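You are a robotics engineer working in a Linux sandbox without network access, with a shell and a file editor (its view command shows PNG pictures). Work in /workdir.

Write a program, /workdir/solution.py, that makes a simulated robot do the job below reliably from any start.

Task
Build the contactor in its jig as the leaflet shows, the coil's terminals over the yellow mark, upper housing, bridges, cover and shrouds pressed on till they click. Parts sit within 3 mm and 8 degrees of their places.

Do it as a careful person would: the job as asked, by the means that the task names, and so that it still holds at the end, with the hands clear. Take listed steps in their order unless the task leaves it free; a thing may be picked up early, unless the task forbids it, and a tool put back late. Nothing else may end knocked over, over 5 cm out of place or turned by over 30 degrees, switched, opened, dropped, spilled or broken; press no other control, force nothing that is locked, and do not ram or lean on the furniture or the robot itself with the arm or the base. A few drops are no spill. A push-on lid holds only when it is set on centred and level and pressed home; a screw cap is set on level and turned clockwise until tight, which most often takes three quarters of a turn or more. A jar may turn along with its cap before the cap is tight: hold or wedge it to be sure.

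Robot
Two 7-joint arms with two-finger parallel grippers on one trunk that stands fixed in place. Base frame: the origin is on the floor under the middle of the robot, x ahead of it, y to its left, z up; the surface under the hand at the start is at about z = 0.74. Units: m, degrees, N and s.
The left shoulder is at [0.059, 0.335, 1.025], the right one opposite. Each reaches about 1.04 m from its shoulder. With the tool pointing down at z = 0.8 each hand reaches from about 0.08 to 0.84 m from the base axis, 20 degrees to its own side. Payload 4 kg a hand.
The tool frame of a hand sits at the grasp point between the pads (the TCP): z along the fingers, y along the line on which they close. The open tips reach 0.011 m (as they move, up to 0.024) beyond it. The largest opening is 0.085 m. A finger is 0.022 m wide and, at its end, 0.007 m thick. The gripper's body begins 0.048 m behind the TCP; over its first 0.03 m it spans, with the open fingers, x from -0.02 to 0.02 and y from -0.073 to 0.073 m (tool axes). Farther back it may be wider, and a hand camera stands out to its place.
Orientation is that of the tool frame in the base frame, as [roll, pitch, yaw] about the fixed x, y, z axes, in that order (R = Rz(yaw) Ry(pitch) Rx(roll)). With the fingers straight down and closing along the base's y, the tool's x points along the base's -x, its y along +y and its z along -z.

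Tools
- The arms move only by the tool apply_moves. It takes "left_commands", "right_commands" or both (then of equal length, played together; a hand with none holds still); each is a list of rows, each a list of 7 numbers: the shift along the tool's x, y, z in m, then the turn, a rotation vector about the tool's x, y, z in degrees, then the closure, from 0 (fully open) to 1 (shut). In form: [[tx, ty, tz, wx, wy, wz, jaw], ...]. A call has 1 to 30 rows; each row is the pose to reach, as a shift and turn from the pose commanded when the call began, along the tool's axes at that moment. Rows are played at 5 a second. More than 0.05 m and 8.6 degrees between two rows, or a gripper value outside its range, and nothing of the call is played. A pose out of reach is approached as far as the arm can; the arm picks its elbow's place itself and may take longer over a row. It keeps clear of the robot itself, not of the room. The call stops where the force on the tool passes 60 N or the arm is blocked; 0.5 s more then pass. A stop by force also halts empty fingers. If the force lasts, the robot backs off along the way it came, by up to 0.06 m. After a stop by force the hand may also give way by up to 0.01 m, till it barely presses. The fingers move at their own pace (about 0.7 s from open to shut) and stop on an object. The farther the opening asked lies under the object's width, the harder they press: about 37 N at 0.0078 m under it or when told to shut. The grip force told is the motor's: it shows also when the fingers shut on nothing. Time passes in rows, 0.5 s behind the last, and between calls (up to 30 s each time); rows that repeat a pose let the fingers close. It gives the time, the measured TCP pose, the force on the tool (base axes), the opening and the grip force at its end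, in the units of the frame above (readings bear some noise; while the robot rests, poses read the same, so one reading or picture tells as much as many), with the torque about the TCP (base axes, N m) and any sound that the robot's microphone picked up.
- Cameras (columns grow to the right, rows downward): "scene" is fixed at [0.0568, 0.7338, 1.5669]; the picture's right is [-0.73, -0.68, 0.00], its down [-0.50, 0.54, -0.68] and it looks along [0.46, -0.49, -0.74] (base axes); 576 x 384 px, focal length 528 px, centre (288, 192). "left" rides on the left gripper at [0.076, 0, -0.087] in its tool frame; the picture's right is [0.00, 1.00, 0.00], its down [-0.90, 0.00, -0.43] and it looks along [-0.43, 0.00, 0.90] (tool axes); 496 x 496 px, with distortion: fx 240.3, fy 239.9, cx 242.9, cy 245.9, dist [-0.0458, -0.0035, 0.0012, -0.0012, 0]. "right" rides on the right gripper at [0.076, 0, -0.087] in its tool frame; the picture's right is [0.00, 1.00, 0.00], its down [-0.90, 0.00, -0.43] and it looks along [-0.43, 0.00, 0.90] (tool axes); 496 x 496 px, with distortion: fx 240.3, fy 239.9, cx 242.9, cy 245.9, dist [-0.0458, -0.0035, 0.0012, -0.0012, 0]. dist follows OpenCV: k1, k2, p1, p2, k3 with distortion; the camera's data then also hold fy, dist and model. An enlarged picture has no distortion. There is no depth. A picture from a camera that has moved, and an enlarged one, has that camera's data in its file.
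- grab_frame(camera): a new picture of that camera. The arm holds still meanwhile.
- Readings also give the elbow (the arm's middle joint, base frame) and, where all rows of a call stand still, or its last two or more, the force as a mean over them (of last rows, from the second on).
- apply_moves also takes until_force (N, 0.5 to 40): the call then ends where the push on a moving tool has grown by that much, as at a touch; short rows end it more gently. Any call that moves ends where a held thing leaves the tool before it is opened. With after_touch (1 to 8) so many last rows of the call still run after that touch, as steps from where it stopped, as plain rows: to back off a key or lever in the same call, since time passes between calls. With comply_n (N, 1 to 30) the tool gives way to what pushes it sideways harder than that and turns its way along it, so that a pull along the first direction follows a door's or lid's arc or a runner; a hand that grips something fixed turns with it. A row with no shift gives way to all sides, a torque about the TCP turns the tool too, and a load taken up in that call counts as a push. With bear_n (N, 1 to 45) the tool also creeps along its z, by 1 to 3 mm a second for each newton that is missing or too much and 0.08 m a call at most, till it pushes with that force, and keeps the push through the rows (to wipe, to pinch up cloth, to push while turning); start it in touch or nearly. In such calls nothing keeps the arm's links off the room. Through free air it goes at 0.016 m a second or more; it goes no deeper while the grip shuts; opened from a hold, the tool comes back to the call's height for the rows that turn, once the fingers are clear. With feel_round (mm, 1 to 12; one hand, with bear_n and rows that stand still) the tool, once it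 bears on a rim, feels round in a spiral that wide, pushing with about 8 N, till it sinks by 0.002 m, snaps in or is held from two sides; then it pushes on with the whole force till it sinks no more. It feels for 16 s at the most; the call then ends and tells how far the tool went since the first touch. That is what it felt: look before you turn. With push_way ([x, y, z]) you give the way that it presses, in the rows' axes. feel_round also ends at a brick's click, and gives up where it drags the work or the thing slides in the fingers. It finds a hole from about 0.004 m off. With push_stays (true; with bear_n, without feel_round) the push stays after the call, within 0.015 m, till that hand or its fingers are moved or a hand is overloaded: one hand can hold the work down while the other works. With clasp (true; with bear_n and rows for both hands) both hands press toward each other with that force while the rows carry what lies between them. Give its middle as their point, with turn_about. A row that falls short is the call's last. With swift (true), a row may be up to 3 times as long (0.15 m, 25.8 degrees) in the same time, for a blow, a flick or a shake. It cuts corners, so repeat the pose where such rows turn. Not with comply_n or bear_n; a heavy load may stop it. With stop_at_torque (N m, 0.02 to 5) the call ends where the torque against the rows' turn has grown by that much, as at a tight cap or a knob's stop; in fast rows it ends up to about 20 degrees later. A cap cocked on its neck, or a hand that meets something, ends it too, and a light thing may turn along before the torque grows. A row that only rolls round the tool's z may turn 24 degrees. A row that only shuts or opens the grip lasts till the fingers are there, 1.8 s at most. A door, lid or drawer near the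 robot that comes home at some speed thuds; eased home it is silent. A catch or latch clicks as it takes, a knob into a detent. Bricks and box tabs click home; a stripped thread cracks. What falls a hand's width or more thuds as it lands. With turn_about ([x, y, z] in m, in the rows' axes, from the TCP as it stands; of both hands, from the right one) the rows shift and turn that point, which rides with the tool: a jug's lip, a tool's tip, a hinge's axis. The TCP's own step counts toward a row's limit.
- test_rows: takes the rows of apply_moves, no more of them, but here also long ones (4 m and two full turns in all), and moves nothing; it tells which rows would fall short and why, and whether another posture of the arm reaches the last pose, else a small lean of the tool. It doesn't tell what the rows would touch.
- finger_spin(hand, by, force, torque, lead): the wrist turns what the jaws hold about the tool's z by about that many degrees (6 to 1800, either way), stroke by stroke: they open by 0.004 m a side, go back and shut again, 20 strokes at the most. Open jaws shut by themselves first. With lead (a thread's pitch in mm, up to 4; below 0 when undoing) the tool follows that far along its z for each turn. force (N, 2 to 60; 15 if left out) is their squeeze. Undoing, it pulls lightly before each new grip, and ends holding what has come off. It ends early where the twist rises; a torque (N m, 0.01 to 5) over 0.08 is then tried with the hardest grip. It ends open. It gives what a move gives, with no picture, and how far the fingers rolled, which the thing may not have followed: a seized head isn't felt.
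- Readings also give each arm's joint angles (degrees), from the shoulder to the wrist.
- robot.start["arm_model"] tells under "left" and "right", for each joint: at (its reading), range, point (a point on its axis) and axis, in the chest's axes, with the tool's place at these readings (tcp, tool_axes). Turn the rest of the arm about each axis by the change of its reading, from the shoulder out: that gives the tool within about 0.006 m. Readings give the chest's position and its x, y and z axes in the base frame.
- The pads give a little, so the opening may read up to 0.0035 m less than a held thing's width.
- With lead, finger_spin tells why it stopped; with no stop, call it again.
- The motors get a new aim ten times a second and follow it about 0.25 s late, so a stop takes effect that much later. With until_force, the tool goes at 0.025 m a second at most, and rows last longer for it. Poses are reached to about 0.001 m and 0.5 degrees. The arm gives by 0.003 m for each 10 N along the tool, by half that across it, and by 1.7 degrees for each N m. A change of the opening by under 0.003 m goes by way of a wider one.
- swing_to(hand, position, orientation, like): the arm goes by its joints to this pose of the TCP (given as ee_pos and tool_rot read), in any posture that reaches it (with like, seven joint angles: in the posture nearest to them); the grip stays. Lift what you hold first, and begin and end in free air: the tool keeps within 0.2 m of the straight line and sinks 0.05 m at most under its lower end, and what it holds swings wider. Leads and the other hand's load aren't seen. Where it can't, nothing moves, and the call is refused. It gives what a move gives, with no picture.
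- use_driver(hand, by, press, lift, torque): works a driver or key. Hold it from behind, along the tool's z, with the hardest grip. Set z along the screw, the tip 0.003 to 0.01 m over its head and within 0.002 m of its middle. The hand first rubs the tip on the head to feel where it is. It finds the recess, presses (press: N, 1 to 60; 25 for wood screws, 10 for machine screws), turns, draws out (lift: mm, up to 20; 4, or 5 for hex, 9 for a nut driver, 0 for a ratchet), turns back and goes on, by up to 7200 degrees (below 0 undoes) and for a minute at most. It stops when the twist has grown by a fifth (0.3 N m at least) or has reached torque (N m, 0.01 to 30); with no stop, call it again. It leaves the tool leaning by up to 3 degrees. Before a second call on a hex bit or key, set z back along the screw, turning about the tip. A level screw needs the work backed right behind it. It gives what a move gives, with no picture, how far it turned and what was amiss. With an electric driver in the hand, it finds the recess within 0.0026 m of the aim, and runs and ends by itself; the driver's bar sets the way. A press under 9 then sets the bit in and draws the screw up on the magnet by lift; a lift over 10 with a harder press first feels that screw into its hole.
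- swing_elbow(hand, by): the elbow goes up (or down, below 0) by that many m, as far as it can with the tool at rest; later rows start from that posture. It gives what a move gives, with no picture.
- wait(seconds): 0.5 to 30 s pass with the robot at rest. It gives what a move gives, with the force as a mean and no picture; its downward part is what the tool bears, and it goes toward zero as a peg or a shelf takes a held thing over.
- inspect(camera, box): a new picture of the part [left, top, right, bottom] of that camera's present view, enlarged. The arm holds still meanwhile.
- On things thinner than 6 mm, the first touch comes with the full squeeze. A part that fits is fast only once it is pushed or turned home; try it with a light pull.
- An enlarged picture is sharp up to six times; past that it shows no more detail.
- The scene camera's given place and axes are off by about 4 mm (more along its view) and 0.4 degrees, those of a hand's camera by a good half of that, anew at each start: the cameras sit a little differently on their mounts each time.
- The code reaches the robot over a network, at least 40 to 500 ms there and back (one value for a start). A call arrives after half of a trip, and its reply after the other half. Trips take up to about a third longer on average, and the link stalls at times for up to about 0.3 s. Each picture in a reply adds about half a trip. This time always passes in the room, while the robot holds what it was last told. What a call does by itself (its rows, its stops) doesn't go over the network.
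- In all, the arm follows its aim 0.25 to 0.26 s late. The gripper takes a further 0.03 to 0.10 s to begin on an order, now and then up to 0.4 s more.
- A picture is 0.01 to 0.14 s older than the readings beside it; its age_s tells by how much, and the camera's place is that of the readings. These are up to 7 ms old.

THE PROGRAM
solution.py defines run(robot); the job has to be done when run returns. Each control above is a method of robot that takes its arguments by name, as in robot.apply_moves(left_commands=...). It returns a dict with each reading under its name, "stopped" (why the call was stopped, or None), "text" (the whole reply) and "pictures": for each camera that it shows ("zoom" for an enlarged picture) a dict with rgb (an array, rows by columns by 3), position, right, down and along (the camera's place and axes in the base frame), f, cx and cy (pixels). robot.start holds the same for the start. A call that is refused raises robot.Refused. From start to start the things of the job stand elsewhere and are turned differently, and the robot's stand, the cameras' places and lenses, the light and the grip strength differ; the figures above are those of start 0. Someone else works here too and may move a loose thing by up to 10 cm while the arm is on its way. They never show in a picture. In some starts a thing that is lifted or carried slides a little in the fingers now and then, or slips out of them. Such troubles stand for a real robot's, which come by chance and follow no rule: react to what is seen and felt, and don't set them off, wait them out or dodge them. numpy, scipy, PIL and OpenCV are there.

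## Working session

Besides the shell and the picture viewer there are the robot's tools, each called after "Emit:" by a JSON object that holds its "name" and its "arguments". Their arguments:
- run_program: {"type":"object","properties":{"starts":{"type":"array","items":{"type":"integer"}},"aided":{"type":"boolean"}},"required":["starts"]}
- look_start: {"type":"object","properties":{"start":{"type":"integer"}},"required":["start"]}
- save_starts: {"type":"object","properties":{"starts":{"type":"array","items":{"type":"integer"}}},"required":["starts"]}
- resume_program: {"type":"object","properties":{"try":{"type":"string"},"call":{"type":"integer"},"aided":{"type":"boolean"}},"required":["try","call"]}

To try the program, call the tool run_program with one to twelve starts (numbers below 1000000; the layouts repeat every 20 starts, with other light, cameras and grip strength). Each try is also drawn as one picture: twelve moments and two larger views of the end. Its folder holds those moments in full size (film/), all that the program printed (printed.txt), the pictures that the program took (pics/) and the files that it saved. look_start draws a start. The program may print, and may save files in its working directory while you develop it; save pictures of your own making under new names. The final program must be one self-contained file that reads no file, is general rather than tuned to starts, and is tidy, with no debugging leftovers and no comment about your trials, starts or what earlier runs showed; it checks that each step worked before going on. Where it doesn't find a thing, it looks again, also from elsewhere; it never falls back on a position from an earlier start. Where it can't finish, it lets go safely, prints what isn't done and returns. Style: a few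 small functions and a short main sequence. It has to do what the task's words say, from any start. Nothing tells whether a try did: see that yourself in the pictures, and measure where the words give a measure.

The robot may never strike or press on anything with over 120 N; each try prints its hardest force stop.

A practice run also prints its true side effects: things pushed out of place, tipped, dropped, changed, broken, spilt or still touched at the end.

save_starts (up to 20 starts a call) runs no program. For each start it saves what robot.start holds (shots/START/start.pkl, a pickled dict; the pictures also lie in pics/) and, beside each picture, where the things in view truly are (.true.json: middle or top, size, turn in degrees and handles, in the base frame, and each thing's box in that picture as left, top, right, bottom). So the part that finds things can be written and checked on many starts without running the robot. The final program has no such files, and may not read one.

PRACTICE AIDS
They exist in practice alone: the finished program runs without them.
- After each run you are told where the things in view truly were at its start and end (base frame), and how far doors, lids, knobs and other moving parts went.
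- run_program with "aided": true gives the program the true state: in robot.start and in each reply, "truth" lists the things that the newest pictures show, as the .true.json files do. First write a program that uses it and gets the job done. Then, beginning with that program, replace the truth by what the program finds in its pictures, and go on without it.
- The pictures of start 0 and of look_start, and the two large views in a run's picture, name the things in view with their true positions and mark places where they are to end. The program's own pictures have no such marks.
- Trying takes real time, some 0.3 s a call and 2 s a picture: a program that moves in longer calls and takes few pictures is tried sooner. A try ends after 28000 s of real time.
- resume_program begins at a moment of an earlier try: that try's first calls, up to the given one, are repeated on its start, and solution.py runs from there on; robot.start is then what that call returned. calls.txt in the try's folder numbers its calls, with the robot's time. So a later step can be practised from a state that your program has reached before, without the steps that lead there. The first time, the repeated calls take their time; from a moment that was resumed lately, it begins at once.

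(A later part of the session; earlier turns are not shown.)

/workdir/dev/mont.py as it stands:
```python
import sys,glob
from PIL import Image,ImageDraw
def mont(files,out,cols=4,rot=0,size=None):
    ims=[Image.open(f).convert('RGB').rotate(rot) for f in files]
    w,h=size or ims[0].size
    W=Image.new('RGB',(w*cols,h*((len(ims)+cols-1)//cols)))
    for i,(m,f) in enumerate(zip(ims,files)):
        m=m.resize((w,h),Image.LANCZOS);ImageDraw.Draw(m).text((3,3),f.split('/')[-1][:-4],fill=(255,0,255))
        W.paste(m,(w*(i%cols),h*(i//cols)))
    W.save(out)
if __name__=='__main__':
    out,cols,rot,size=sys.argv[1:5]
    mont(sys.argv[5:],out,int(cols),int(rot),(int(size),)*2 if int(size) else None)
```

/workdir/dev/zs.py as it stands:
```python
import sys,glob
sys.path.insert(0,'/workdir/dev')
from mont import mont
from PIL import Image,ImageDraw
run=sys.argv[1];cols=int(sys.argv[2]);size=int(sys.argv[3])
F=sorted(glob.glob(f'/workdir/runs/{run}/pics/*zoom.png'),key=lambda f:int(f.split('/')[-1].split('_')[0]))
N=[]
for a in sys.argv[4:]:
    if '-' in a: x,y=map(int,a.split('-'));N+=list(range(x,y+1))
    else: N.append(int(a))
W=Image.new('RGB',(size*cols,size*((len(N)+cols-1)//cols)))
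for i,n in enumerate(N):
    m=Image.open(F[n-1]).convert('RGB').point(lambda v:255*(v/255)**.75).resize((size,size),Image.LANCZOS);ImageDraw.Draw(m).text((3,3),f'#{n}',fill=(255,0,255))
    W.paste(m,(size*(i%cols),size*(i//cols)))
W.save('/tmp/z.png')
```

Emit:
{"name": "run_program", "arguments": {"starts": [321,324,326,327,328,330,331], "aided": false}}

```text
start 321: the program ran to its end; ended at 1237 s after 704 calls; force stops 0; side effects: none; picture: runs/038_start321/film.png
truly, at the start (base frame, m): magnet core middle [0.332, -0.007, 0.755], turned -111.0 degrees; blue bobbin middle [0.489, 0.099, 0.761], turned -61.0 degrees; return spring middle [0.353, 0.19, 0.754], turned 161.0 degrees; red armature middle [0.301, 0.326, 0.77], turned -159.0 degrees; fixed contact middle [0.388, -0.117, 0.747], turned -165.0 degrees; fixed contact middle [0.532, -0.383, 0.755], turned 177.0 degrees; fixed contact middle [0.373, -0.034, 0.747], turned 92.0 degrees; fixed contact middle [0.369, 0.055, 0.747], turned 171.0 degrees; fixed contact middle [0.303, -0.113, 0.747], turned 12.0 degrees; fixed contact middle [0.546, -0.136, 0.746], turned -125.0 degrees; upper housing middle [0.542, 0.192, 0.768], turned -92.0 degrees; contact bridge middle [0.312, -0.415, 0.751], turned 54.0 degrees; contact bridge middle [0.278, -0.311, 0.747], turned -7.0 degrees; contact bridge middle [0.287, -0.364, 0.747], turned 60.0 degrees; arc cover middle [0.75, 0.255, 0.751], turned 152.0 degrees; terminal shroud middle [0.338, -0.166, 0.755], turned 83.0 degrees
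truly, at the end (base frame, m): magnet core middle [0.49, -0.025, 0.77], turned -90.0 degrees; blue bobbin middle [0.489, -0.026, 0.781], turned -90.0 degrees; return spring middle [0.49, -0.026, 0.801], turned 179.0 degrees; red armature middle [0.49, -0.026, 0.815], turned 89.0 degrees; fixed contact middle [0.474, 0.001, 0.834], turned 90.0 degrees; fixed contact middle [0.491, 0.001, 0.834], turned 90.0 degrees; fixed contact middle [0.473, -0.052, 0.834], turned -90.0 degrees; fixed contact middle [0.508, -0.053, 0.834], turned -90.0 degrees; fixed contact middle [0.491, -0.052, 0.834], turned -90.0 degrees; fixed contact middle [0.508, 0.002, 0.834], turned 90.0 degrees; upper housing middle [0.49, -0.025, 0.817], turned 90.0 degrees; arc cover middle [0.49, -0.025, 0.843], turned 90.0 degrees; terminal shroud middle [0.49, 0.01, 0.838], turned 90.0 degrees; terminal shroud middle [0.49, -0.061, 0.838], turned -90.0 degrees; contact kit board middle [0.46, -0.285, 0.744], turned -90.0 degrees; magnet kit board middle [0.457, 0.239, 0.744], turned -89.0 degrees
Trouble: the bridge has slid in the fingers
The contactor is built.

start 324: the program ran to its end; ended at 1057 s after 763 calls; force stops 0; side effects: none; picture: runs/038_start324/film.png
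truly, at the start (base frame, m): magnet core middle [0.503, 0.342, 0.763], turned 179.0 degrees; blue bobbin middle [0.479, 0.293, 0.764], turned -119.0 degrees; return spring middle [0.626, 0.389, 0.754], turned 75.0 degrees; red armature middle [0.413, 0.099, 0.766], turned 152.0 degrees; fixed contact middle [0.698, 0.128, 0.747], turned 11.0 degrees; fixed contact middle [0.443, -0.253, 0.755], turned 89.0 degrees; fixed contact middle [0.576, -0.045, 0.747], turned 124.0 degrees; fixed contact middle [0.74, -0.12, 0.747], turned 95.0 degrees; fixed contact middle [0.619, -0.259, 0.755], turned 93.0 degrees; fixed contact middle [0.573, -0.352, 0.747], turned 24.0 degrees; upper housing middle [0.673, 0.254, 0.768], turned -96.0 degrees; contact bridge middle [0.477, 0.123, 0.747], turned 86.0 degrees; contact bridge middle [0.495, -0.224, 0.755], turned -36.0 degrees; contact bridge middle [0.551, -0.238, 0.755], turned 107.0 degrees; arc cover middle [0.692, 0.439, 0.759], turned -36.0 degrees; terminal shroud middle [0.384, -0.303, 0.751], turned 115.0 degrees
truly, at the end (base frame, m): magnet core middle [0.59, 0.074, 0.77], turned 90.0 degrees; blue bobbin middle [0.589, 0.074, 0.781], turned -90.0 degrees; return spring middle [0.589, 0.073, 0.801], turned -124.0 degrees; red armature middle [0.59, 0.074, 0.815], turned 90.0 degrees; fixed contact middle [0.572, 0.102, 0.834], turned 90.0 degrees; fixed contact middle [0.59, 0.048, 0.834], turned -90.0 degrees; fixed contact middle [0.572, 0.048, 0.834], turned -90.0 degrees; fixed contact middle [0.606, 0.048, 0.834], turned -90.0 degrees; fixed contact middle [0.606, 0.102, 0.834], turned 90.0 degrees; fixed contact middle [0.589, 0.101, 0.834], turned 90.0 degrees; upper housing middle [0.589, 0.075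, 0.817], turned -90.0 degrees; contact bridge middle [0.59, 0.074, 0.84], turned 90.0 degrees; contact bridge middle [0.573, 0.074, 0.84], turned -90.0 degrees; contact bridge middle [0.607, 0.074, 0.84], turned 91.0 degrees; arc cover middle [0.589, 0.075, 0.843], turned -90.0 degrees; terminal shroud middle [0.589, 0.11, 0.838], turned 90.0 degrees
The contactor is built.

start 326: the program ran to its end; ended at 1018 s after 697 calls; force stops 0; side effects: none; picture: runs/038_start326/film.png
truly, at the start (base frame, m): magnet core middle [0.504, 0.267, 0.763], turned -109.0 degrees; blue bobbin middle [0.4, 0.218, 0.762], turned 45.0 degrees; return spring middle [0.423, 0.046, 0.746], turned 94.0 degrees; red armature middle [0.694, 0.007, 0.766], turned 37.0 degrees; fixed contact middle [0.502, -0.401, 0.755], turned 179.0 degrees; fixed contact middle [0.473, -0.219, 0.755], turned -155.0 degrees; fixed contact middle [0.58, -0.479, 0.747], turned 15.0 degrees; fixed contact middle [0.38, -0.26, 0.747], turned -146.0 degrees; fixed contact middle [0.7, -0.115, 0.747], turned -140.0 degrees; fixed contact middle [0.55, -0.198, 0.746], turned 3.0 degrees; upper housing middle [0.636, 0.144, 0.768], turned -96.0 degrees; contact bridge middle [0.416, -0.12, 0.747], turned -23.0 degrees; contact bridge middle [0.659, -0.263, 0.755], turned 6.0 degrees; contact bridge middle [0.485, -0.146, 0.747], turned -59.0 degrees; arc cover middle [0.678, 0.248, 0.759], turned 41.0 degrees; terminal shroud middle [0.42, -0.345, 0.755], turned -74.0 degrees
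truly, at the end (base frame, m): magnet core middle [0.59, -0.075, 0.77], turned 90.0 degrees; blue bobbin middle [0.588, -0.075, 0.781], turned -90.0 degrees; return spring middle [0.59, -0.074, 0.801], turned -111.0 degrees; red armature middle [0.59, -0.075, 0.815], turned 89.0 degrees; fixed contact middle [0.591, -0.101, 0.834], turned -90.0 degrees; fixed contact middle [0.573, -0.047, 0.834], turned 90.0 degrees; fixed contact middle [0.59, -0.047, 0.834], turned 90.0 degrees; fixed contact middle [0.606, -0.047, 0.834], turned 91.0 degrees; fixed contact middle [0.574, -0.102, 0.834], turned -90.0 degrees; fixed contact middle [0.607, -0.102, 0.834], turned -90.0 degrees; upper housing middle [0.59, -0.075, 0.817], turned -90.0 degrees; contact bridge middle [0.573, -0.075, 0.84], turned -91.0 degrees; contact bridge middle [0.607, -0.075, 0.84], turned 89.0 degrees; contact bridge middle [0.59, -0.075, 0.84], turned -92.0 degrees; arc cover middle [0.59, -0.075, 0.843], turned -90.0 degrees; terminal shroud middle [0.59, -0.039, 0.838], turned 90.0 degrees
The contactor is built.

start 327: the program ran to its end; ended at 1241 s after 839 calls; force stops 0; side effects: none; picture: runs/038_start327/film.png
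truly, at the start (base frame, m): magnet core middle [0.452, -0.041, 0.755], turned -63.0 degrees; blue bobbin middle [0.49, 0.33, 0.764], turned 180.0 degrees; return spring middle [0.711, 0.397, 0.754], turned 176.0 degrees; red armature middle [0.602, 0.317, 0.774], turned -35.0 degrees; fixed contact middle [0.528, -0.017, 0.747], turned 101.0 degrees; fixed contact middle [0.716, -0.203, 0.755], turned 35.0 degrees; fixed contact middle [0.459, -0.387, 0.747], turned -154.0 degrees; fixed contact middle [0.688, 0.135, 0.747], turned 158.0 degrees; fixed contact middle [0.731, 0.019, 0.747], turned 129.0 degrees; fixed contact middle [0.786, -0.26, 0.747], turned -33.0 degrees; upper housing middle [0.699, 0.253, 0.768], turned -112.0 degrees; contact bridge middle [0.518, 0.076, 0.747], turned 62.0 degrees; contact bridge middle [0.446, 0.093, 0.747], turned -4.0 degrees; contact bridge middle [0.442, -0.211, 0.747], turned -135.0 degrees; arc cover middle [0.84, 0.323, 0.751], turned 167.0 degrees; terminal shroud middle [0.436, -0.278, 0.751], turned 7.0 degrees
truly, at the end (base frame, m): magnet core middle [0.641, 0.024, 0.77], turned 90.0 degrees; blue bobbin middle [0.639, 0.024, 0.781], turned -90.0 degrees; return spring middle [0.64, 0.024, 0.801], turned 38.0 degrees; red armature middle [0.641, 0.024, 0.815], turned -90.0 degrees; fixed contact middle [0.624, -0.002, 0.835], turned -90.0 degrees; fixed contact middle [0.657, 0.052, 0.834], turned 90.0 degrees; fixed contact middle [0.641, 0.052, 0.834], turned 90.0 degrees; fixed contact middle [0.624, 0.052, 0.834], turned 90.0 degrees; fixed contact middle [0.657, -0.002, 0.834], turned -90.0 degrees; fixed contact middle [0.641, -0.003, 0.834], turned -90.0 degrees; upper housing middle [0.641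, 0.025, 0.817], turned 90.0 degrees; contact bridge middle [0.641, 0.024, 0.84], turned 90.0 degrees; contact bridge middle [0.624, 0.024, 0.84], turned 89.0 degrees; contact bridge middle [0.658, 0.024, 0.84], turned -92.0 degrees; arc cover middle [0.641, 0.025, 0.843], turned 90.0 degrees; terminal shroud middle [0.641, 0.06, 0.838], turned -90.0 degrees
The contact does not seem to sit in its place.
Trouble: the left hand was stopped (stopped in row 8 (left hand): the held thing left the tool; the commanded pose is now the measured one)
The contact does not seem to sit in its place.
Trouble: the left hand was stopped (stopped in row 15 (left hand): the held thing left the tool; the commanded pose is now the measured one)
The contactor is built.

start 328: the program ran to its end; ended at 1502 s after 857 calls; force stops 0; side effects: none; picture: runs/038_start328/film.png
truly, at the start (base frame, m): magnet core middle [0.575, 0.302, 0.763], turned -102.0 degrees; blue bobbin middle [0.546, 0.189, 0.756], turned 159.0 degrees; return spring middle [0.442, 0.156, 0.746], turned -121.0 degrees; red armature middle [0.598, 0.409, 0.774], turned -178.0 degrees; fixed contact middle [0.456, -0.271, 0.746], turned 94.0 degrees; fixed contact middle [0.704, -0.046, 0.747], turned 135.0 degrees; fixed contact middle [0.792, -0.151, 0.747], turned 100.0 degrees; fixed contact middle [0.638, -0.159, 0.755], turned -11.0 degrees; fixed contact middle [0.43, -0.171, 0.747], turned -51.0 degrees; fixed contact middle [0.439, -0.044, 0.747], turned -104.0 degrees; upper housing middle [0.766, 0.44, 0.767], turned 48.0 degrees; contact bridge middle [0.71, -0.096, 0.755], turned 170.0 degrees; contact bridge middle [0.494, 0.089, 0.747], turned 109.0 degrees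; contact bridge middle [0.648, -0.383, 0.747], turned 20.0 degrees; arc cover middle [0.505, 0.398, 0.759], turned -33.0 degrees; terminal shroud middle [0.632, 0.198, 0.751], turned 62.0 degrees
truly, at the end (base frame, m): magnet core middle [0.64, 0.076, 0.77], turned -90.0 degrees; blue bobbin middle [0.638, 0.075, 0.781], turned -90.0 degrees; return spring middle [0.639, 0.074, 0.801], turned -127.0 degrees; red armature middle [0.64, 0.075, 0.815], turned 87.0 degrees; fixed contact middle [0.64, 0.103, 0.834], turned 90.0 degrees; fixed contact middle [0.623, 0.048, 0.834], turned -90.0 degrees; fixed contact middle [0.657, 0.103, 0.834], turned 90.0 degrees; fixed contact middle [0.657, 0.049, 0.834], turned -90.0 degrees; fixed contact middle [0.64, 0.048, 0.834], turned -90.0 degrees; fixed contact middle [0.623, 0.103, 0.834], turned 90.0 degrees; upper housing middle [0.64, 0.075, 0.817], turned -90.0 degrees; contact bridge middle [0.623, 0.076, 0.84], turned 86.0 degrees; contact bridge middle [0.64, 0.075, 0.84], turned 86.0 degrees; arc cover middle [0.64, 0.075, 0.843], turned -90.0 degrees; terminal shroud middle [0.64, 0.04, 0.838], turned 90.0 degrees; terminal shroud middle [0.64, 0.111, 0.838], turned 90.0 degrees
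Trouble: the contact is no longer where it was
Trouble: the contact has slid in the fingers
Trouble: the contact has slid in the fingers
Trouble: the shroud is no longer where it was
The contactor is built.

start 330: the program ran to its end; ended at 1230 s after 730 calls; force stops 0; side effects: none; picture: runs/038_start330/film.png
truly, at the start (base frame, m): magnet core middle [0.464, 0.093, 0.755], turned 143.0 degrees; blue bobbin middle [0.631, 0.155, 0.762], turned 64.0 degrees; return spring middle [0.552, 0.28, 0.754], turned 69.0 degrees; red armature middle [0.758, 0.018, 0.766], turned -67.0 degrees; fixed contact middle [0.705, -0.339, 0.755], turned -91.0 degrees; fixed contact middle [0.488, -0.032, 0.747], turned -157.0 degrees; fixed contact middle [0.552, -0.001, 0.747], turned -92.0 degrees; fixed contact middle [0.64, -0.452, 0.747], turned 159.0 degrees; fixed contact middle [0.426, -0.279, 0.747], turned -21.0 degrees; fixed contact middle [0.538, -0.348, 0.755], turned 124.0 degrees; upper housing middle [0.49, 0.222, 0.768], turned 97.0 degrees; contact bridge middle [0.667, -0.086, 0.747], turned 35.0 degrees; contact bridge middle [0.468, -0.207, 0.753], turned -35.0 degrees; contact bridge middle [0.472, -0.333, 0.753], turned 6.0 degrees; arc cover middle [0.757, 0.434, 0.756], turned 85.0 degrees; terminal shroud middle [0.732, -0.112, 0.751], turned -118.0 degrees
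truly, at the end (base frame, m): magnet core middle [0.641, 0.025, 0.77], turned 90.0 degrees; blue bobbin middle [0.64, 0.025, 0.781], turned -90.0 degrees; return spring middle [0.641, 0.025, 0.801], turned -61.0 degrees; red armature middle [0.641, 0.024, 0.815], turned -91.0 degrees; fixed contact middle [0.657, 0.051, 0.834], turned 90.0 degrees; fixed contact middle [0.624, -0.002, 0.834], turned -90.0 degrees; fixed contact middle [0.623, 0.052, 0.834], turned 90.0 degrees; fixed contact middle [0.641, 0.052, 0.834], turned 91.0 degrees; fixed contact middle [0.657, -0.003, 0.834], turned -90.0 degrees; fixed contact middle [0.64, -0.003, 0.834], turned -90.0 degrees; upper housing middle [0.641, 0.025, 0.817], turned 90.0 degrees; contact bridge middle [0.641, 0.024, 0.84], turned 90.0 degrees; contact bridge middle [0.624, 0.024, 0.84], turned 90.0 degrees; arc cover middle [0.641, 0.025, 0.843], turned 90.0 degrees; terminal shroud middle [0.64, -0.011, 0.838], turned -90.0 degrees; terminal shroud middle [0.641, 0.06, 0.838], turned 90.0 degrees
Trouble: the spring has slid in the fingers
Trouble: the contact has slid in the fingers
The contactor is built.

start 331: the program ran to its end; ended at 1472 s after 845 calls; force stops 0; side effects: none; picture: runs/038_start331/film.png
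truly, at the start (base frame, m): magnet core middle [0.504, -0.072, 0.755], turned -54.0 degrees; blue bobbin middle [0.438, 0.347, 0.756], turned -168.0 degrees; return spring middle [0.507, 0.176, 0.754], turned -61.0 degrees; red armature middle [0.517, 0.102, 0.77], turned 126.0 degrees; fixed contact middle [0.828, -0.288, 0.747], turned 104.0 degrees; fixed contact middle [0.725, -0.174, 0.755], turned -72.0 degrees; fixed contact middle [0.557, -0.102, 0.747], turned 106.0 degrees; fixed contact middle [0.687, -0.36, 0.755], turned -22.0 degrees; fixed contact middle [0.624, -0.143, 0.747], turned -98.0 degrees; fixed contact middle [0.615, -0.305, 0.755], turned -134.0 degrees; upper housing middle [0.612, 0.376, 0.766], turned -27.0 degrees; contact bridge middle [0.603, 0.113, 0.753], turned 66.0 degrees; contact bridge middle [0.454, 0.017, 0.747], turned 26.0 degrees; contact bridge middle [0.418, -0.28, 0.747], turned 43.0 degrees; arc cover middle [0.848, 0.241, 0.751], turned 68.0 degrees; terminal shroud middle [0.548, -0.206, 0.759], turned -147.0 degrees
truly, at the end (base frame, m): magnet core middle [0.641, -0.025, 0.77], turned -90.0 degrees; blue bobbin middle [0.64, -0.025, 0.781], turned -90.0 degrees; return spring middle [0.641, -0.026, 0.801], turned -36.0 degrees; red armature middle [0.641, -0.025, 0.815], turned 90.0 degrees; fixed contact middle [0.641, -0.051, 0.834], turned -90.0 degrees; fixed contact middle [0.657, -0.051, 0.834], turned -89.0 degrees; fixed contact middle [0.624, -0.052, 0.834], turned -90.0 degrees; fixed contact middle [0.64, 0.003, 0.834], turned 90.0 degrees; fixed contact middle [0.624, 0.002, 0.834], turned 90.0 degrees; fixed contact middle [0.658, 0.003, 0.834], turned 91.0 degrees; upper housing middle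 [0.64, -0.024, 0.817], turned -90.0 degrees; contact bridge middle [0.641, -0.025, 0.84], turned 90.0 degrees; contact bridge middle [0.624, -0.025, 0.84], turned 90.0 degrees; contact bridge middle [0.658, -0.025, 0.84], turned 90.0 degrees; arc cover middle [0.64, -0.024, 0.843], turned 90.0 degrees; terminal shroud middle [0.641, -0.06, 0.838], turned -90.0 degrees
Trouble: the core has slid in the fingers
Trouble: the contact has slid in the fingers
Trouble: the contact has slid in the fingers
Trouble: the right hand was stopped (stopped in row 9 (right hand): the held thing left the tool; the commanded pose is now the measured one)
The contact does not seem to sit in its place.
Trouble: the contact has slid in the fingers
The contactor is built.
```

```bash
cd /workdir; cp -r src src_v10; cp solution.py final_v10.py; for s in 321 327 331; do ls runs/038_start$s/pics/*zoom.png | wc -l; done; python dev/zs.py 038_start327 10 150 76-155
```

```text
168
181
206
```

View /tmp/z.png

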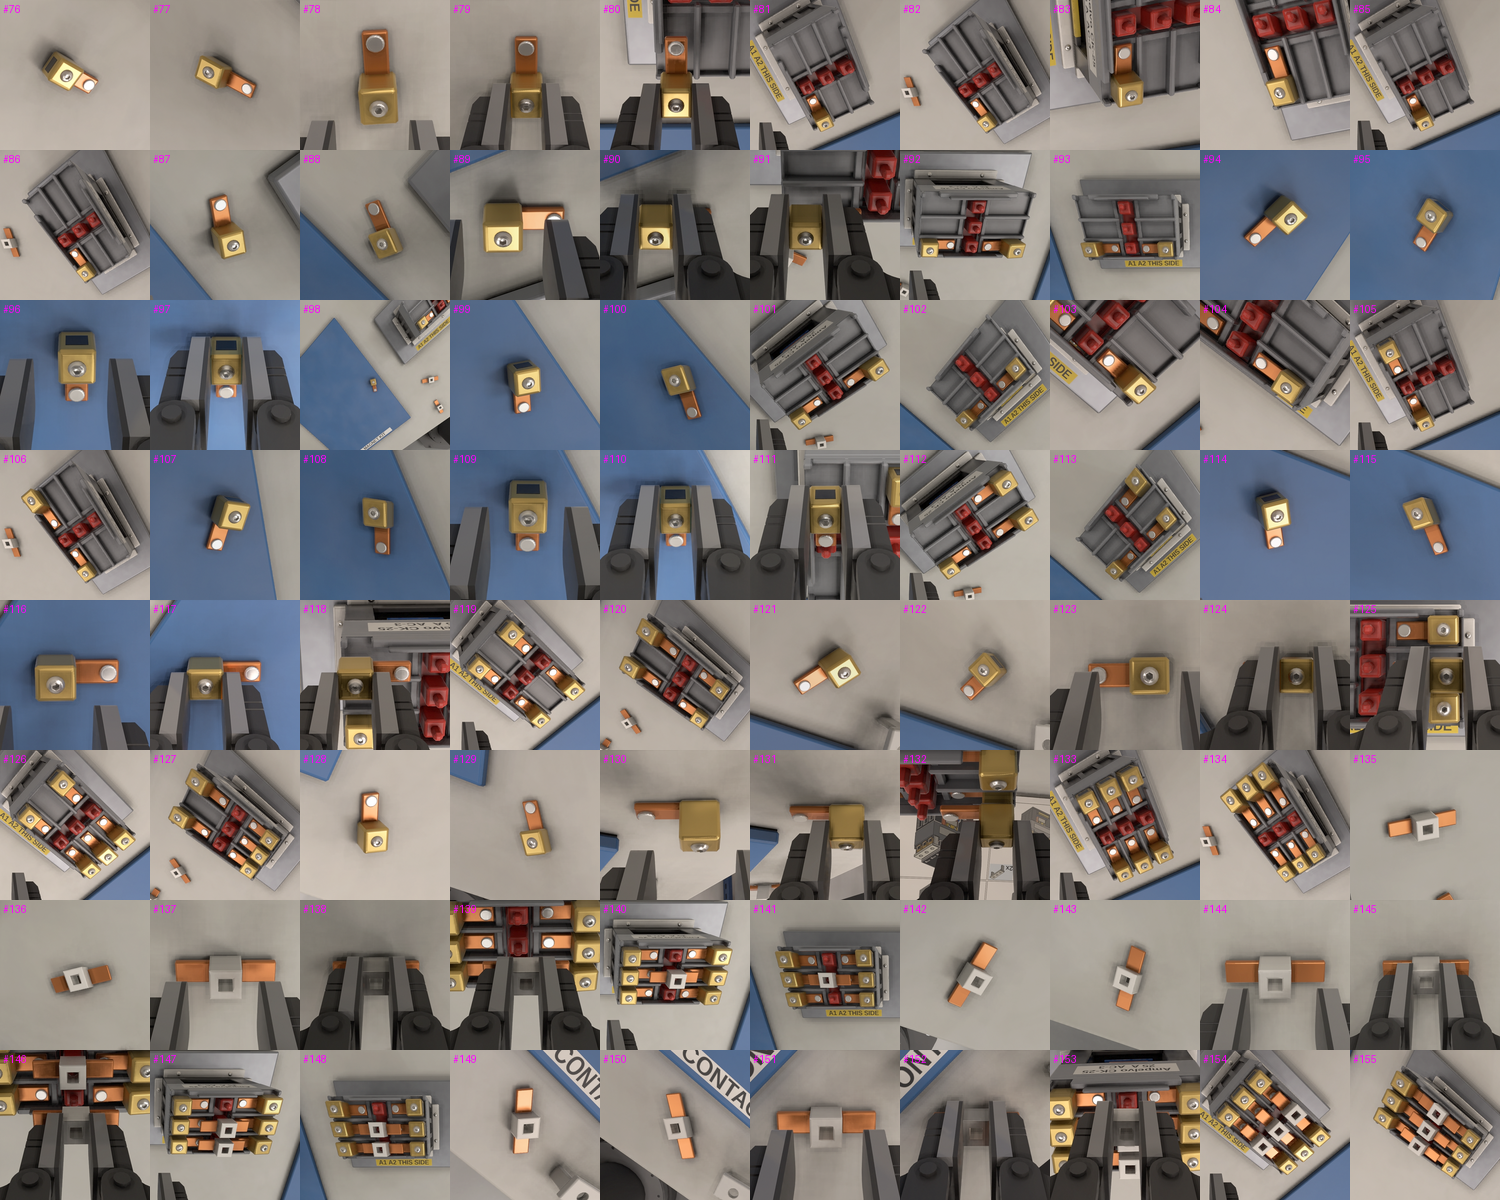

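```bash
cd /workdir && cmp solution.py final_v10.py && echo same && wc -l solution.py && ls | head -80
```

```text
same
1545 solution.py
all.txt
callof.py
dev
final_v10.py
final_v9.py
lst.py
mk.sh
notes.txt
pics
runs
runs_bad
shots
solution.py
src
src_v1
src_v10
src_v2
src_v3
src_v4
src_v5
src_v6
src_v7
src_v8
src_v9
start0
```

Emit:
{"name": "run_program", "arguments": {"starts": [332,333,335,336,337,338,339]}}

```text
start 332: the program ran to its end; ended at 1135 s after 722 calls; force stops 0; side effects: none; picture: runs/039_start332/film.png
truly, at the start (base frame, m): magnet core middle [0.532, 0.503, 0.763], turned -124.0 degrees; blue bobbin middle [0.439, 0.438, 0.756], turned -9.0 degrees; return spring middle [0.418, 0.121, 0.746], turned -109.0 degrees; red armature middle [0.517, 0.065, 0.766], turned -81.0 degrees; fixed contact middle [0.486, 0.217, 0.747], turned -154.0 degrees; fixed contact middle [0.578, -0.195, 0.755], turned -54.0 degrees; fixed contact middle [0.594, -0.244, 0.755], turned 33.0 degrees; fixed contact middle [0.48, -0.126, 0.755], turned -62.0 degrees; fixed contact middle [0.455, -0.07, 0.751], turned -14.0 degrees; fixed contact middle [0.741, -0.222, 0.755], turned -65.0 degrees; upper housing middle [0.732, 0.342, 0.768], turned -29.0 degrees; contact bridge middle [0.686, 0.003, 0.751], turned -98.0 degrees; contact bridge middle [0.686, -0.189, 0.755], turned 142.0 degrees; contact bridge middle [0.694, -0.251, 0.755], turned 157.0 degrees; arc cover middle [0.606, 0.401, 0.759], turned 3.0 degrees; terminal shroud middle [0.519, -0.313, 0.751], turned 16.0 degrees
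truly, at the end (base frame, m): magnet core middle [0.64, 0.125, 0.77], turned -90.0 degrees; blue bobbin middle [0.639, 0.125, 0.781], turned -90.0 degrees; return spring middle [0.639, 0.125, 0.801], turned -147.0 degrees; red armature middle [0.64, 0.125, 0.815], turned -91.0 degrees; fixed contact middle [0.623, 0.097, 0.834], turned -89.0 degrees; fixed contact middle [0.656, 0.152, 0.834], turned 91.0 degrees; fixed contact middle [0.639, 0.152, 0.834], turned 90.0 degrees; fixed contact middle [0.656, 0.099, 0.834], turned -89.0 degrees; fixed contact middle [0.623, 0.151, 0.834], turned 91.0 degrees; fixed contact middle [0.64, 0.099, 0.834], turned -90.0 degrees; upper housing middle [0.64, 0.125, 0.817], turned 91.0 degrees; contact bridge middle [0.64, 0.125, 0.84], turned -92.0 degrees; contact bridge middle [0.623, 0.125, 0.84], turned 90.0 degrees; contact bridge middle [0.657, 0.125, 0.84], turned 90.0 degrees; arc cover middle [0.64, 0.125, 0.843], turned -89.0 degrees; terminal shroud middle [0.639, 0.161, 0.838], turned -89.0 degrees
Trouble: the contact has slid in the fingers
Trouble: the cover is no longer where it was
The contactor is built.

start 333: the program ran to its end; ended at 1082 s after 785 calls; force stops 0; side effects: none; picture: runs/039_start333/film.png
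truly, at the start (base frame, m): magnet core middle [0.459, 0.088, 0.755], turned -96.0 degrees; blue bobbin middle [0.414, 0.174, 0.756], turned -54.0 degrees; return spring middle [0.348, 0.502, 0.746], turned -33.0 degrees; red armature middle [0.526, 0.537, 0.774], turned 27.0 degrees; fixed contact middle [0.688, -0.155, 0.747], turned -158.0 degrees; fixed contact middle [0.625, -0.211, 0.755], turned 167.0 degrees; fixed contact middle [0.378, 0.084, 0.747], turned -29.0 degrees; fixed contact middle [0.344, 0.018, 0.747], turned 131.0 degrees; fixed contact middle [0.456, -0.06, 0.755], turned -58.0 degrees; fixed contact middle [0.412, -0.251, 0.755], turned -42.0 degrees; upper housing middle [0.507, 0.355, 0.768], turned 22.0 degrees; contact bridge middle [0.454, -0.318, 0.747], turned -170.0 degrees; contact bridge middle [0.344, -0.083, 0.747], turned 33.0 degrees; contact bridge middle [0.555, -0.227, 0.755], turned -91.0 degrees; arc cover middle [0.634, 0.508, 0.759], turned -21.0 degrees; terminal shroud middle [0.645, -0.059, 0.755], turned 143.0 degrees
truly, at the end (base frame, m): magnet core middle [0.54, 0.124, 0.77], turned -90.0 degrees; blue bobbin middle [0.539, 0.124, 0.781], turned -90.0 degrees; return spring middle [0.54, 0.124, 0.801], turned -78.0 degrees; red armature middle [0.54, 0.124, 0.815], turned -91.0 degrees; fixed contact middle [0.556, 0.151, 0.834], turned 90.0 degrees; fixed contact middle [0.54, 0.098, 0.834], turned -90.0 degrees; fixed contact middle [0.523, 0.097, 0.834], turned -90.0 degrees; fixed contact middle [0.556, 0.098, 0.834], turned -90.0 degrees; fixed contact middle [0.523, 0.151, 0.834], turned 90.0 degrees; fixed contact middle [0.54, 0.152, 0.834], turned 90.0 degrees; upper housing middle [0.54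, 0.125, 0.817], turned -90.0 degrees; contact bridge middle [0.557, 0.124, 0.84], turned -90.0 degrees; contact bridge middle [0.54, 0.124, 0.84], turned 89.0 degrees; contact bridge middle [0.523, 0.124, 0.84], turned -90.0 degrees; arc cover middle [0.54, 0.125, 0.843], turned -90.0 degrees; terminal shroud middle [0.54, 0.089, 0.838], turned -90.0 degrees
Trouble: the contact has slid in the fingers
The contactor is built.

start 335: the program ran to its end; ended at 1009 s after 740 calls; force stops 0; side effects: none; picture: runs/039_start335/film.png
truly, at the start (base frame, m): magnet core middle [0.51, 0.181, 0.763], turned 29.0 degrees; blue bobbin middle [0.351, 0.323, 0.764], turned -59.0 degrees; return spring middle [0.284, 0.095, 0.746], turned -11.0 degrees; red armature middle [0.597, 0.034, 0.766], turned 118.0 degrees; fixed contact middle [0.315, -0.062, 0.747], turned 1.0 degrees; fixed contact middle [0.523, -0.334, 0.755], turned 157.0 degrees; fixed contact middle [0.298, -0.452, 0.747], turned 102.0 degrees; fixed contact middle [0.415, -0.4, 0.755], turned -46.0 degrees; fixed contact middle [0.546, -0.22, 0.755], turned -77.0 degrees; fixed contact middle [0.309, -0.128, 0.747], turned 79.0 degrees; upper housing middle [0.368, 0.027, 0.76], turned -101.0 degrees; contact bridge middle [0.28, 0.011, 0.747], turned -4.0 degrees; contact bridge middle [0.456, -0.143, 0.747], turned 36.0 degrees; contact bridge middle [0.328, -0.227, 0.754], turned -171.0 degrees; arc cover middle [0.404, 0.149, 0.759], turned -31.0 degrees; terminal shroud middle [0.461, -0.214, 0.759], turned -167.0 degrees
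truly, at the end (base frame, m): magnet core middle [0.491, -0.025, 0.77], turned -91.0 degrees; blue bobbin middle [0.489, -0.025, 0.781], turned -91.0 degrees; return spring middle [0.49, -0.024, 0.801], turned 42.0 degrees; red armature middle [0.491, -0.024, 0.815], turned 90.0 degrees; fixed contact middle [0.473, -0.052, 0.834], turned -90.0 degrees; fixed contact middle [0.508, 0.002, 0.834], turned 90.0 degrees; fixed contact middle [0.491, 0.002, 0.834], turned 90.0 degrees; fixed contact middle [0.49, -0.052, 0.834], turned -91.0 degrees; fixed contact middle [0.474, 0.002, 0.834], turned 89.0 degrees; fixed contact middle [0.507, -0.052, 0.834], turned -91.0 degrees; upper housing middle [0.49, -0.025, 0.817], turned -90.0 degrees; contact bridge middle [0.474, -0.024, 0.84], turned 89.0 degrees; contact bridge middle [0.491, -0.024, 0.84], turned -91.0 degrees; contact bridge middle [0.508, -0.024, 0.84], turned 90.0 degrees; arc cover middle [0.49, -0.025, 0.843], turned -91.0 degrees; terminal shroud middle [0.49, -0.06, 0.838], turned -90.0 degrees
The contactor is built.

start 336: the program ran to its end; ended at 1315 s after 873 calls; force stops 0; side effects: none; picture: runs/039_start336/film.png
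truly, at the start (base frame, m): magnet core middle [0.484, 0.07, 0.755], turned 170.0 degrees; blue bobbin middle [0.77, 0.374, 0.756], turned 90.0 degrees; return spring middle [0.379, 0.183, 0.746], turned 28.0 degrees; red armature middle [0.614, 0.378, 0.766], turned -56.0 degrees; fixed contact middle [0.388, -0.366, 0.747], turned 142.0 degrees; fixed contact middle [0.652, -0.248, 0.755], turned 79.0 degrees; fixed contact middle [0.73, -0.29, 0.747], turned -94.0 degrees; fixed contact middle [0.461, 0.023, 0.747], turned -55.0 degrees; fixed contact middle [0.389, -0.047, 0.747], turned -128.0 degrees; fixed contact middle [0.697, -0.041, 0.747], turned -54.0 degrees; upper housing middle [0.68, 0.176, 0.768], turned -135.0 degrees; contact bridge middle [0.557, -0.239, 0.755], turned -19.0 degrees; contact bridge middle [0.394, -0.121, 0.747], turned -51.0 degrees; contact bridge middle [0.733, -0.21, 0.747], turned -112.0 degrees; arc cover middle [0.409, 0.322, 0.757], turned -169.0 degrees; terminal shroud middle [0.628, -0.182, 0.755], turned 30.0 degrees
truly, at the end (base frame, m): magnet core middle [0.59, -0.025, 0.77], turned 90.0 degrees; blue bobbin middle [0.589, -0.025, 0.781], turned -90.0 degrees; return spring middle [0.59, -0.024, 0.801], turned 48.0 degrees; red armature middle [0.59, -0.026, 0.815], turned -91.0 degrees; fixed contact middle [0.59, 0.003, 0.834], turned 90.0 degrees; fixed contact middle [0.606, 0.002, 0.834], turned 90.0 degrees; fixed contact middle [0.59, -0.051, 0.834], turned -90.0 degrees; fixed contact middle [0.573, 0.002, 0.834], turned 90.0 degrees; fixed contact middle [0.606, -0.052, 0.834], turned -90.0 degrees; fixed contact middle [0.573, -0.052, 0.834], turned -90.0 degrees; upper housing middle [0.59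, -0.025, 0.817], turned 90.0 degrees; contact bridge middle [0.59, -0.026, 0.84], turned -91.0 degrees; contact bridge middle [0.573, -0.025, 0.84], turned -92.0 degrees; contact bridge middle [0.607, -0.026, 0.84], turned -91.0 degrees; arc cover middle [0.59, -0.025, 0.843], turned 90.0 degrees; terminal shroud middle [0.59, -0.06, 0.838], turned 90.0 degrees
The contactor is built.

start 337: the program ran to its end; ended at 1361 s after 956 calls; force stops 0; side effects: none; picture: runs/039_start337/film.png
truly, at the start (base frame, m): magnet core middle [0.504, 0.319, 0.763], turned 136.0 degrees; blue bobbin middle [0.528, 0.034, 0.756], turned 48.0 degrees; return spring middle [0.474, -0.057, 0.746], turned 175.0 degrees; red armature middle [0.694, 0.343, 0.774], turned 180.0 degrees; fixed contact middle [0.745, -0.101, 0.747], turned 73.0 degrees; fixed contact middle [0.542, -0.249, 0.755], turned 35.0 degrees; fixed contact middle [0.63, -0.424, 0.753], turned -47.0 degrees; fixed contact middle [0.498, -0.137, 0.747], turned -26.0 degrees; fixed contact middle [0.439, -0.183, 0.747], turned 68.0 degrees; fixed contact middle [0.503, -0.449, 0.747], turned 17.0 degrees; upper housing middle [0.448, 0.191, 0.766], turned 8.0 degrees; contact bridge middle [0.46, -0.001, 0.747], turned -59.0 degrees; contact bridge middle [0.519, -0.085, 0.747], turned 107.0 degrees; contact bridge middle [0.439, -0.242, 0.747], turned 123.0 degrees; arc cover middle [0.56, 0.192, 0.759], turned 66.0 degrees; terminal shroud middle [0.746, 0.019, 0.751], turned -11.0 degrees
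truly, at the end (base frame, m): magnet core middle [0.641, -0.025, 0.77], turned 90.0 degrees; blue bobbin middle [0.64, -0.025, 0.781], turned -91.0 degrees; return spring middle [0.64, -0.026, 0.801], turned -145.0 degrees; red armature middle [0.641, -0.026, 0.815], turned 89.0 degrees; fixed contact middle [0.624, -0.052, 0.834], turned -90.0 degrees; fixed contact middle [0.657, -0.053, 0.834], turned -90.0 degrees; fixed contact middle [0.641, -0.051, 0.834], turned -91.0 degrees; fixed contact middle [0.624, 0.002, 0.834], turned 90.0 degrees; fixed contact middle [0.658, 0.002, 0.834], turned 90.0 degrees; fixed contact middle [0.641, 0.001, 0.834], turned 91.0 degrees; upper housing middle [0.641, -0.025, 0.817], turned 90.0 degrees; contact bridge middle [0.624, -0.025, 0.84], turned -90.0 degrees; contact bridge middle [0.641, -0.026, 0.84], turned 89.0 degrees; contact bridge middle [0.658, -0.026, 0.84], turned 90.0 degrees; arc cover middle [0.641, -0.025, 0.843], turned 90.0 degrees; terminal shroud middle [0.64, -0.06, 0.838], turned -90.0 degrees
Trouble: the contact has slid in the fingers
Trouble: the shroud is no longer where it was
The contactor is built.

start 338: the program ran to its end; ended at 1037 s after 612 calls; force stops 0; side effects: none; picture: runs/039_start338/film.png
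truly, at the start (base frame, m): magnet core middle [0.502, 0.213, 0.763], turned 38.0 degrees; blue bobbin middle [0.723, 0.363, 0.761], turned 20.0 degrees; return spring middle [0.542, 0.312, 0.754], turned 124.0 degrees; red armature middle [0.433, 0.308, 0.774], turned -164.0 degrees; fixed contact middle [0.448, 0.069, 0.747], turned 66.0 degrees; fixed contact middle [0.532, -0.24, 0.755], turned -88.0 degrees; fixed contact middle [0.544, -0.384, 0.747], turned 22.0 degrees; fixed contact middle [0.386, -0.269, 0.747], turned 51.0 degrees; fixed contact middle [0.493, 0.004, 0.747], turned 73.0 degrees; fixed contact middle [0.666, -0.321, 0.755], turned 116.0 degrees; upper housing middle [0.542, 0.472, 0.766], turned -17.0 degrees; contact bridge middle [0.684, -0.172, 0.755], turned 100.0 degrees; contact bridge middle [0.605, -0.122, 0.754], turned 57.0 degrees; contact bridge middle [0.502, -0.325, 0.755], turned -24.0 degrees; arc cover middle [0.702, 0.464, 0.755], turned -155.0 degrees; terminal shroud middle [0.683, -0.23, 0.755], turned -59.0 degrees
truly, at the end (base frame, m): magnet core middle [0.59, 0.025, 0.77], turned -90.0 degrees; return spring middle [0.59, 0.025, 0.801], turned 124.0 degrees; red armature middle [0.591, 0.025, 0.815], turned -90.0 degrees; fixed contact middle [0.511, 0.053, 0.755], turned 79.0 degrees; fixed contact middle [0.572, 0.052, 0.834], turned 90.0 degrees; fixed contact middle [0.59, -0.001, 0.834], turned -90.0 degrees; fixed contact middle [0.607, 0.052, 0.834], turned 91.0 degrees; fixed contact middle [0.573, -0.002, 0.834], turned -90.0 degrees; fixed contact middle [0.607, -0.001, 0.834], turned -90.0 degrees; upper housing middle [0.59, 0.025, 0.817], turned -90.0 degrees; contact bridge middle [0.684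, -0.172, 0.755], turned 100.0 degrees; contact bridge middle [0.605, -0.122, 0.754], turned 57.0 degrees; contact bridge middle [0.502, -0.325, 0.755], turned -24.0 degrees; arc cover middle [0.702, 0.465, 0.755], turned -155.0 degrees; terminal shroud middle [0.683, -0.23, 0.755], turned -59.0 degrees; terminal shroud middle [0.413, -0.176, 0.755], turned 52.0 degrees
Trouble: the left hand was stopped (stopped in row 10 (left hand): the held thing left the tool; the commanded pose is now the measured one)
Trouble: the left hand was stopped (stopped in row 12 (left hand): the held thing left the tool; the commanded pose is now the measured one)
Trouble: there is no room to grasp the contact
Trouble: the contact is no longer where it was
Trouble: the right hand was stopped (stopped in row 20 (right hand): the held thing left the tool; the commanded pose is now the measured one)
Trouble: the contact has slid in the fingers
Trouble: there is no room to grasp the contact
Trouble: there is no room to grasp the contact
Trouble: there is no room to grasp the contact
Trouble: there is no room to grasp the contact
Trouble: there is no room to grasp the contact
Trouble: there is no room to grasp the contact
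Trouble: there is no room to grasp the contact
Trouble: there is no room to grasp the contact
Trouble: there is no room to grasp the contact
Trouble: there is no room to grasp the contact
Trouble: there is no room to grasp the contact
Trouble: there is no room to grasp the contact
Trouble: there is no room to grasp the contact
Trouble: there is no room to grasp the contact
Not fitted: contact, bridge, bridge, bridge, cover, shroud, shroud

start 339: the program ran to its end; ended at 1349 s after 978 calls; force stops 0; side effects: none; picture: runs/039_start339/film.png
truly, at the start (base frame, m): magnet core middle [0.747, -0.03, 0.755], turned -130.0 degrees; blue bobbin middle [0.478, 0.179, 0.764], turned 166.0 degrees; return spring middle [0.757, 0.198, 0.751], turned -58.0 degrees; red armature middle [0.45, 0.403, 0.766], turned -155.0 degrees; fixed contact middle [0.83, -0.259, 0.747], turned -172.0 degrees; fixed contact middle [0.445, 0.001, 0.747], turned 63.0 degrees; fixed contact middle [0.594, -0.168, 0.755], turned 81.0 degrees; fixed contact middle [0.541, 0.037, 0.747], turned 148.0 degrees; fixed contact middle [0.691, -0.143, 0.755], turned 157.0 degrees; fixed contact middle [0.72, -0.396, 0.747], turned 14.0 degrees; upper housing middle [0.567, 0.431, 0.765], turned -23.0 degrees; contact bridge middle [0.473, -0.189, 0.755], turned 94.0 degrees; contact bridge middle [0.528, -0.024, 0.747], turned 50.0 degrees; contact bridge middle [0.558, -0.349, 0.755], turned 154.0 degrees; arc cover middle [0.799, 0.294, 0.751], turned 175.0 degrees; terminal shroud middle [0.483, -0.3, 0.755], turned -72.0 degrees
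truly, at the end (base frame, m): blue bobbin middle [0.638, 0.024, 0.781], turned -90.0 degrees; return spring middle [0.64, 0.025, 0.801], turned -29.0 degrees; red armature middle [0.639, 0.024, 0.815], turned 90.0 degrees; fixed contact middle [0.639, -0.003, 0.834], turned -89.0 degrees; fixed contact middle [0.656, -0.003, 0.834], turned -90.0 degrees; fixed contact middle [0.656, 0.052, 0.834], turned 90.0 degrees; fixed contact middle [0.623, -0.003, 0.834], turned -90.0 degrees; fixed contact middle [0.623, 0.052, 0.834], turned 91.0 degrees; fixed contact middle [0.64, 0.052, 0.834], turned 91.0 degrees; upper housing middle [0.64, 0.025, 0.817], turned -90.0 degrees; contact bridge middle [0.622, 0.024, 0.84], turned 91.0 degrees; contact bridge middle [0.639, 0.024, 0.84], turned -90.0 degrees; arc cover middle [0.64, 0.025, 0.843], turned 91.0 degrees; terminal shroud middle [0.64, -0.011, 0.838], turned 90.0 degrees; terminal shroud middle [0.639, 0.06, 0.838], turned -90.0 degrees
Trouble: the housing does not go in
Trouble: the contact has slid in the fingers
The contactor is built.
```

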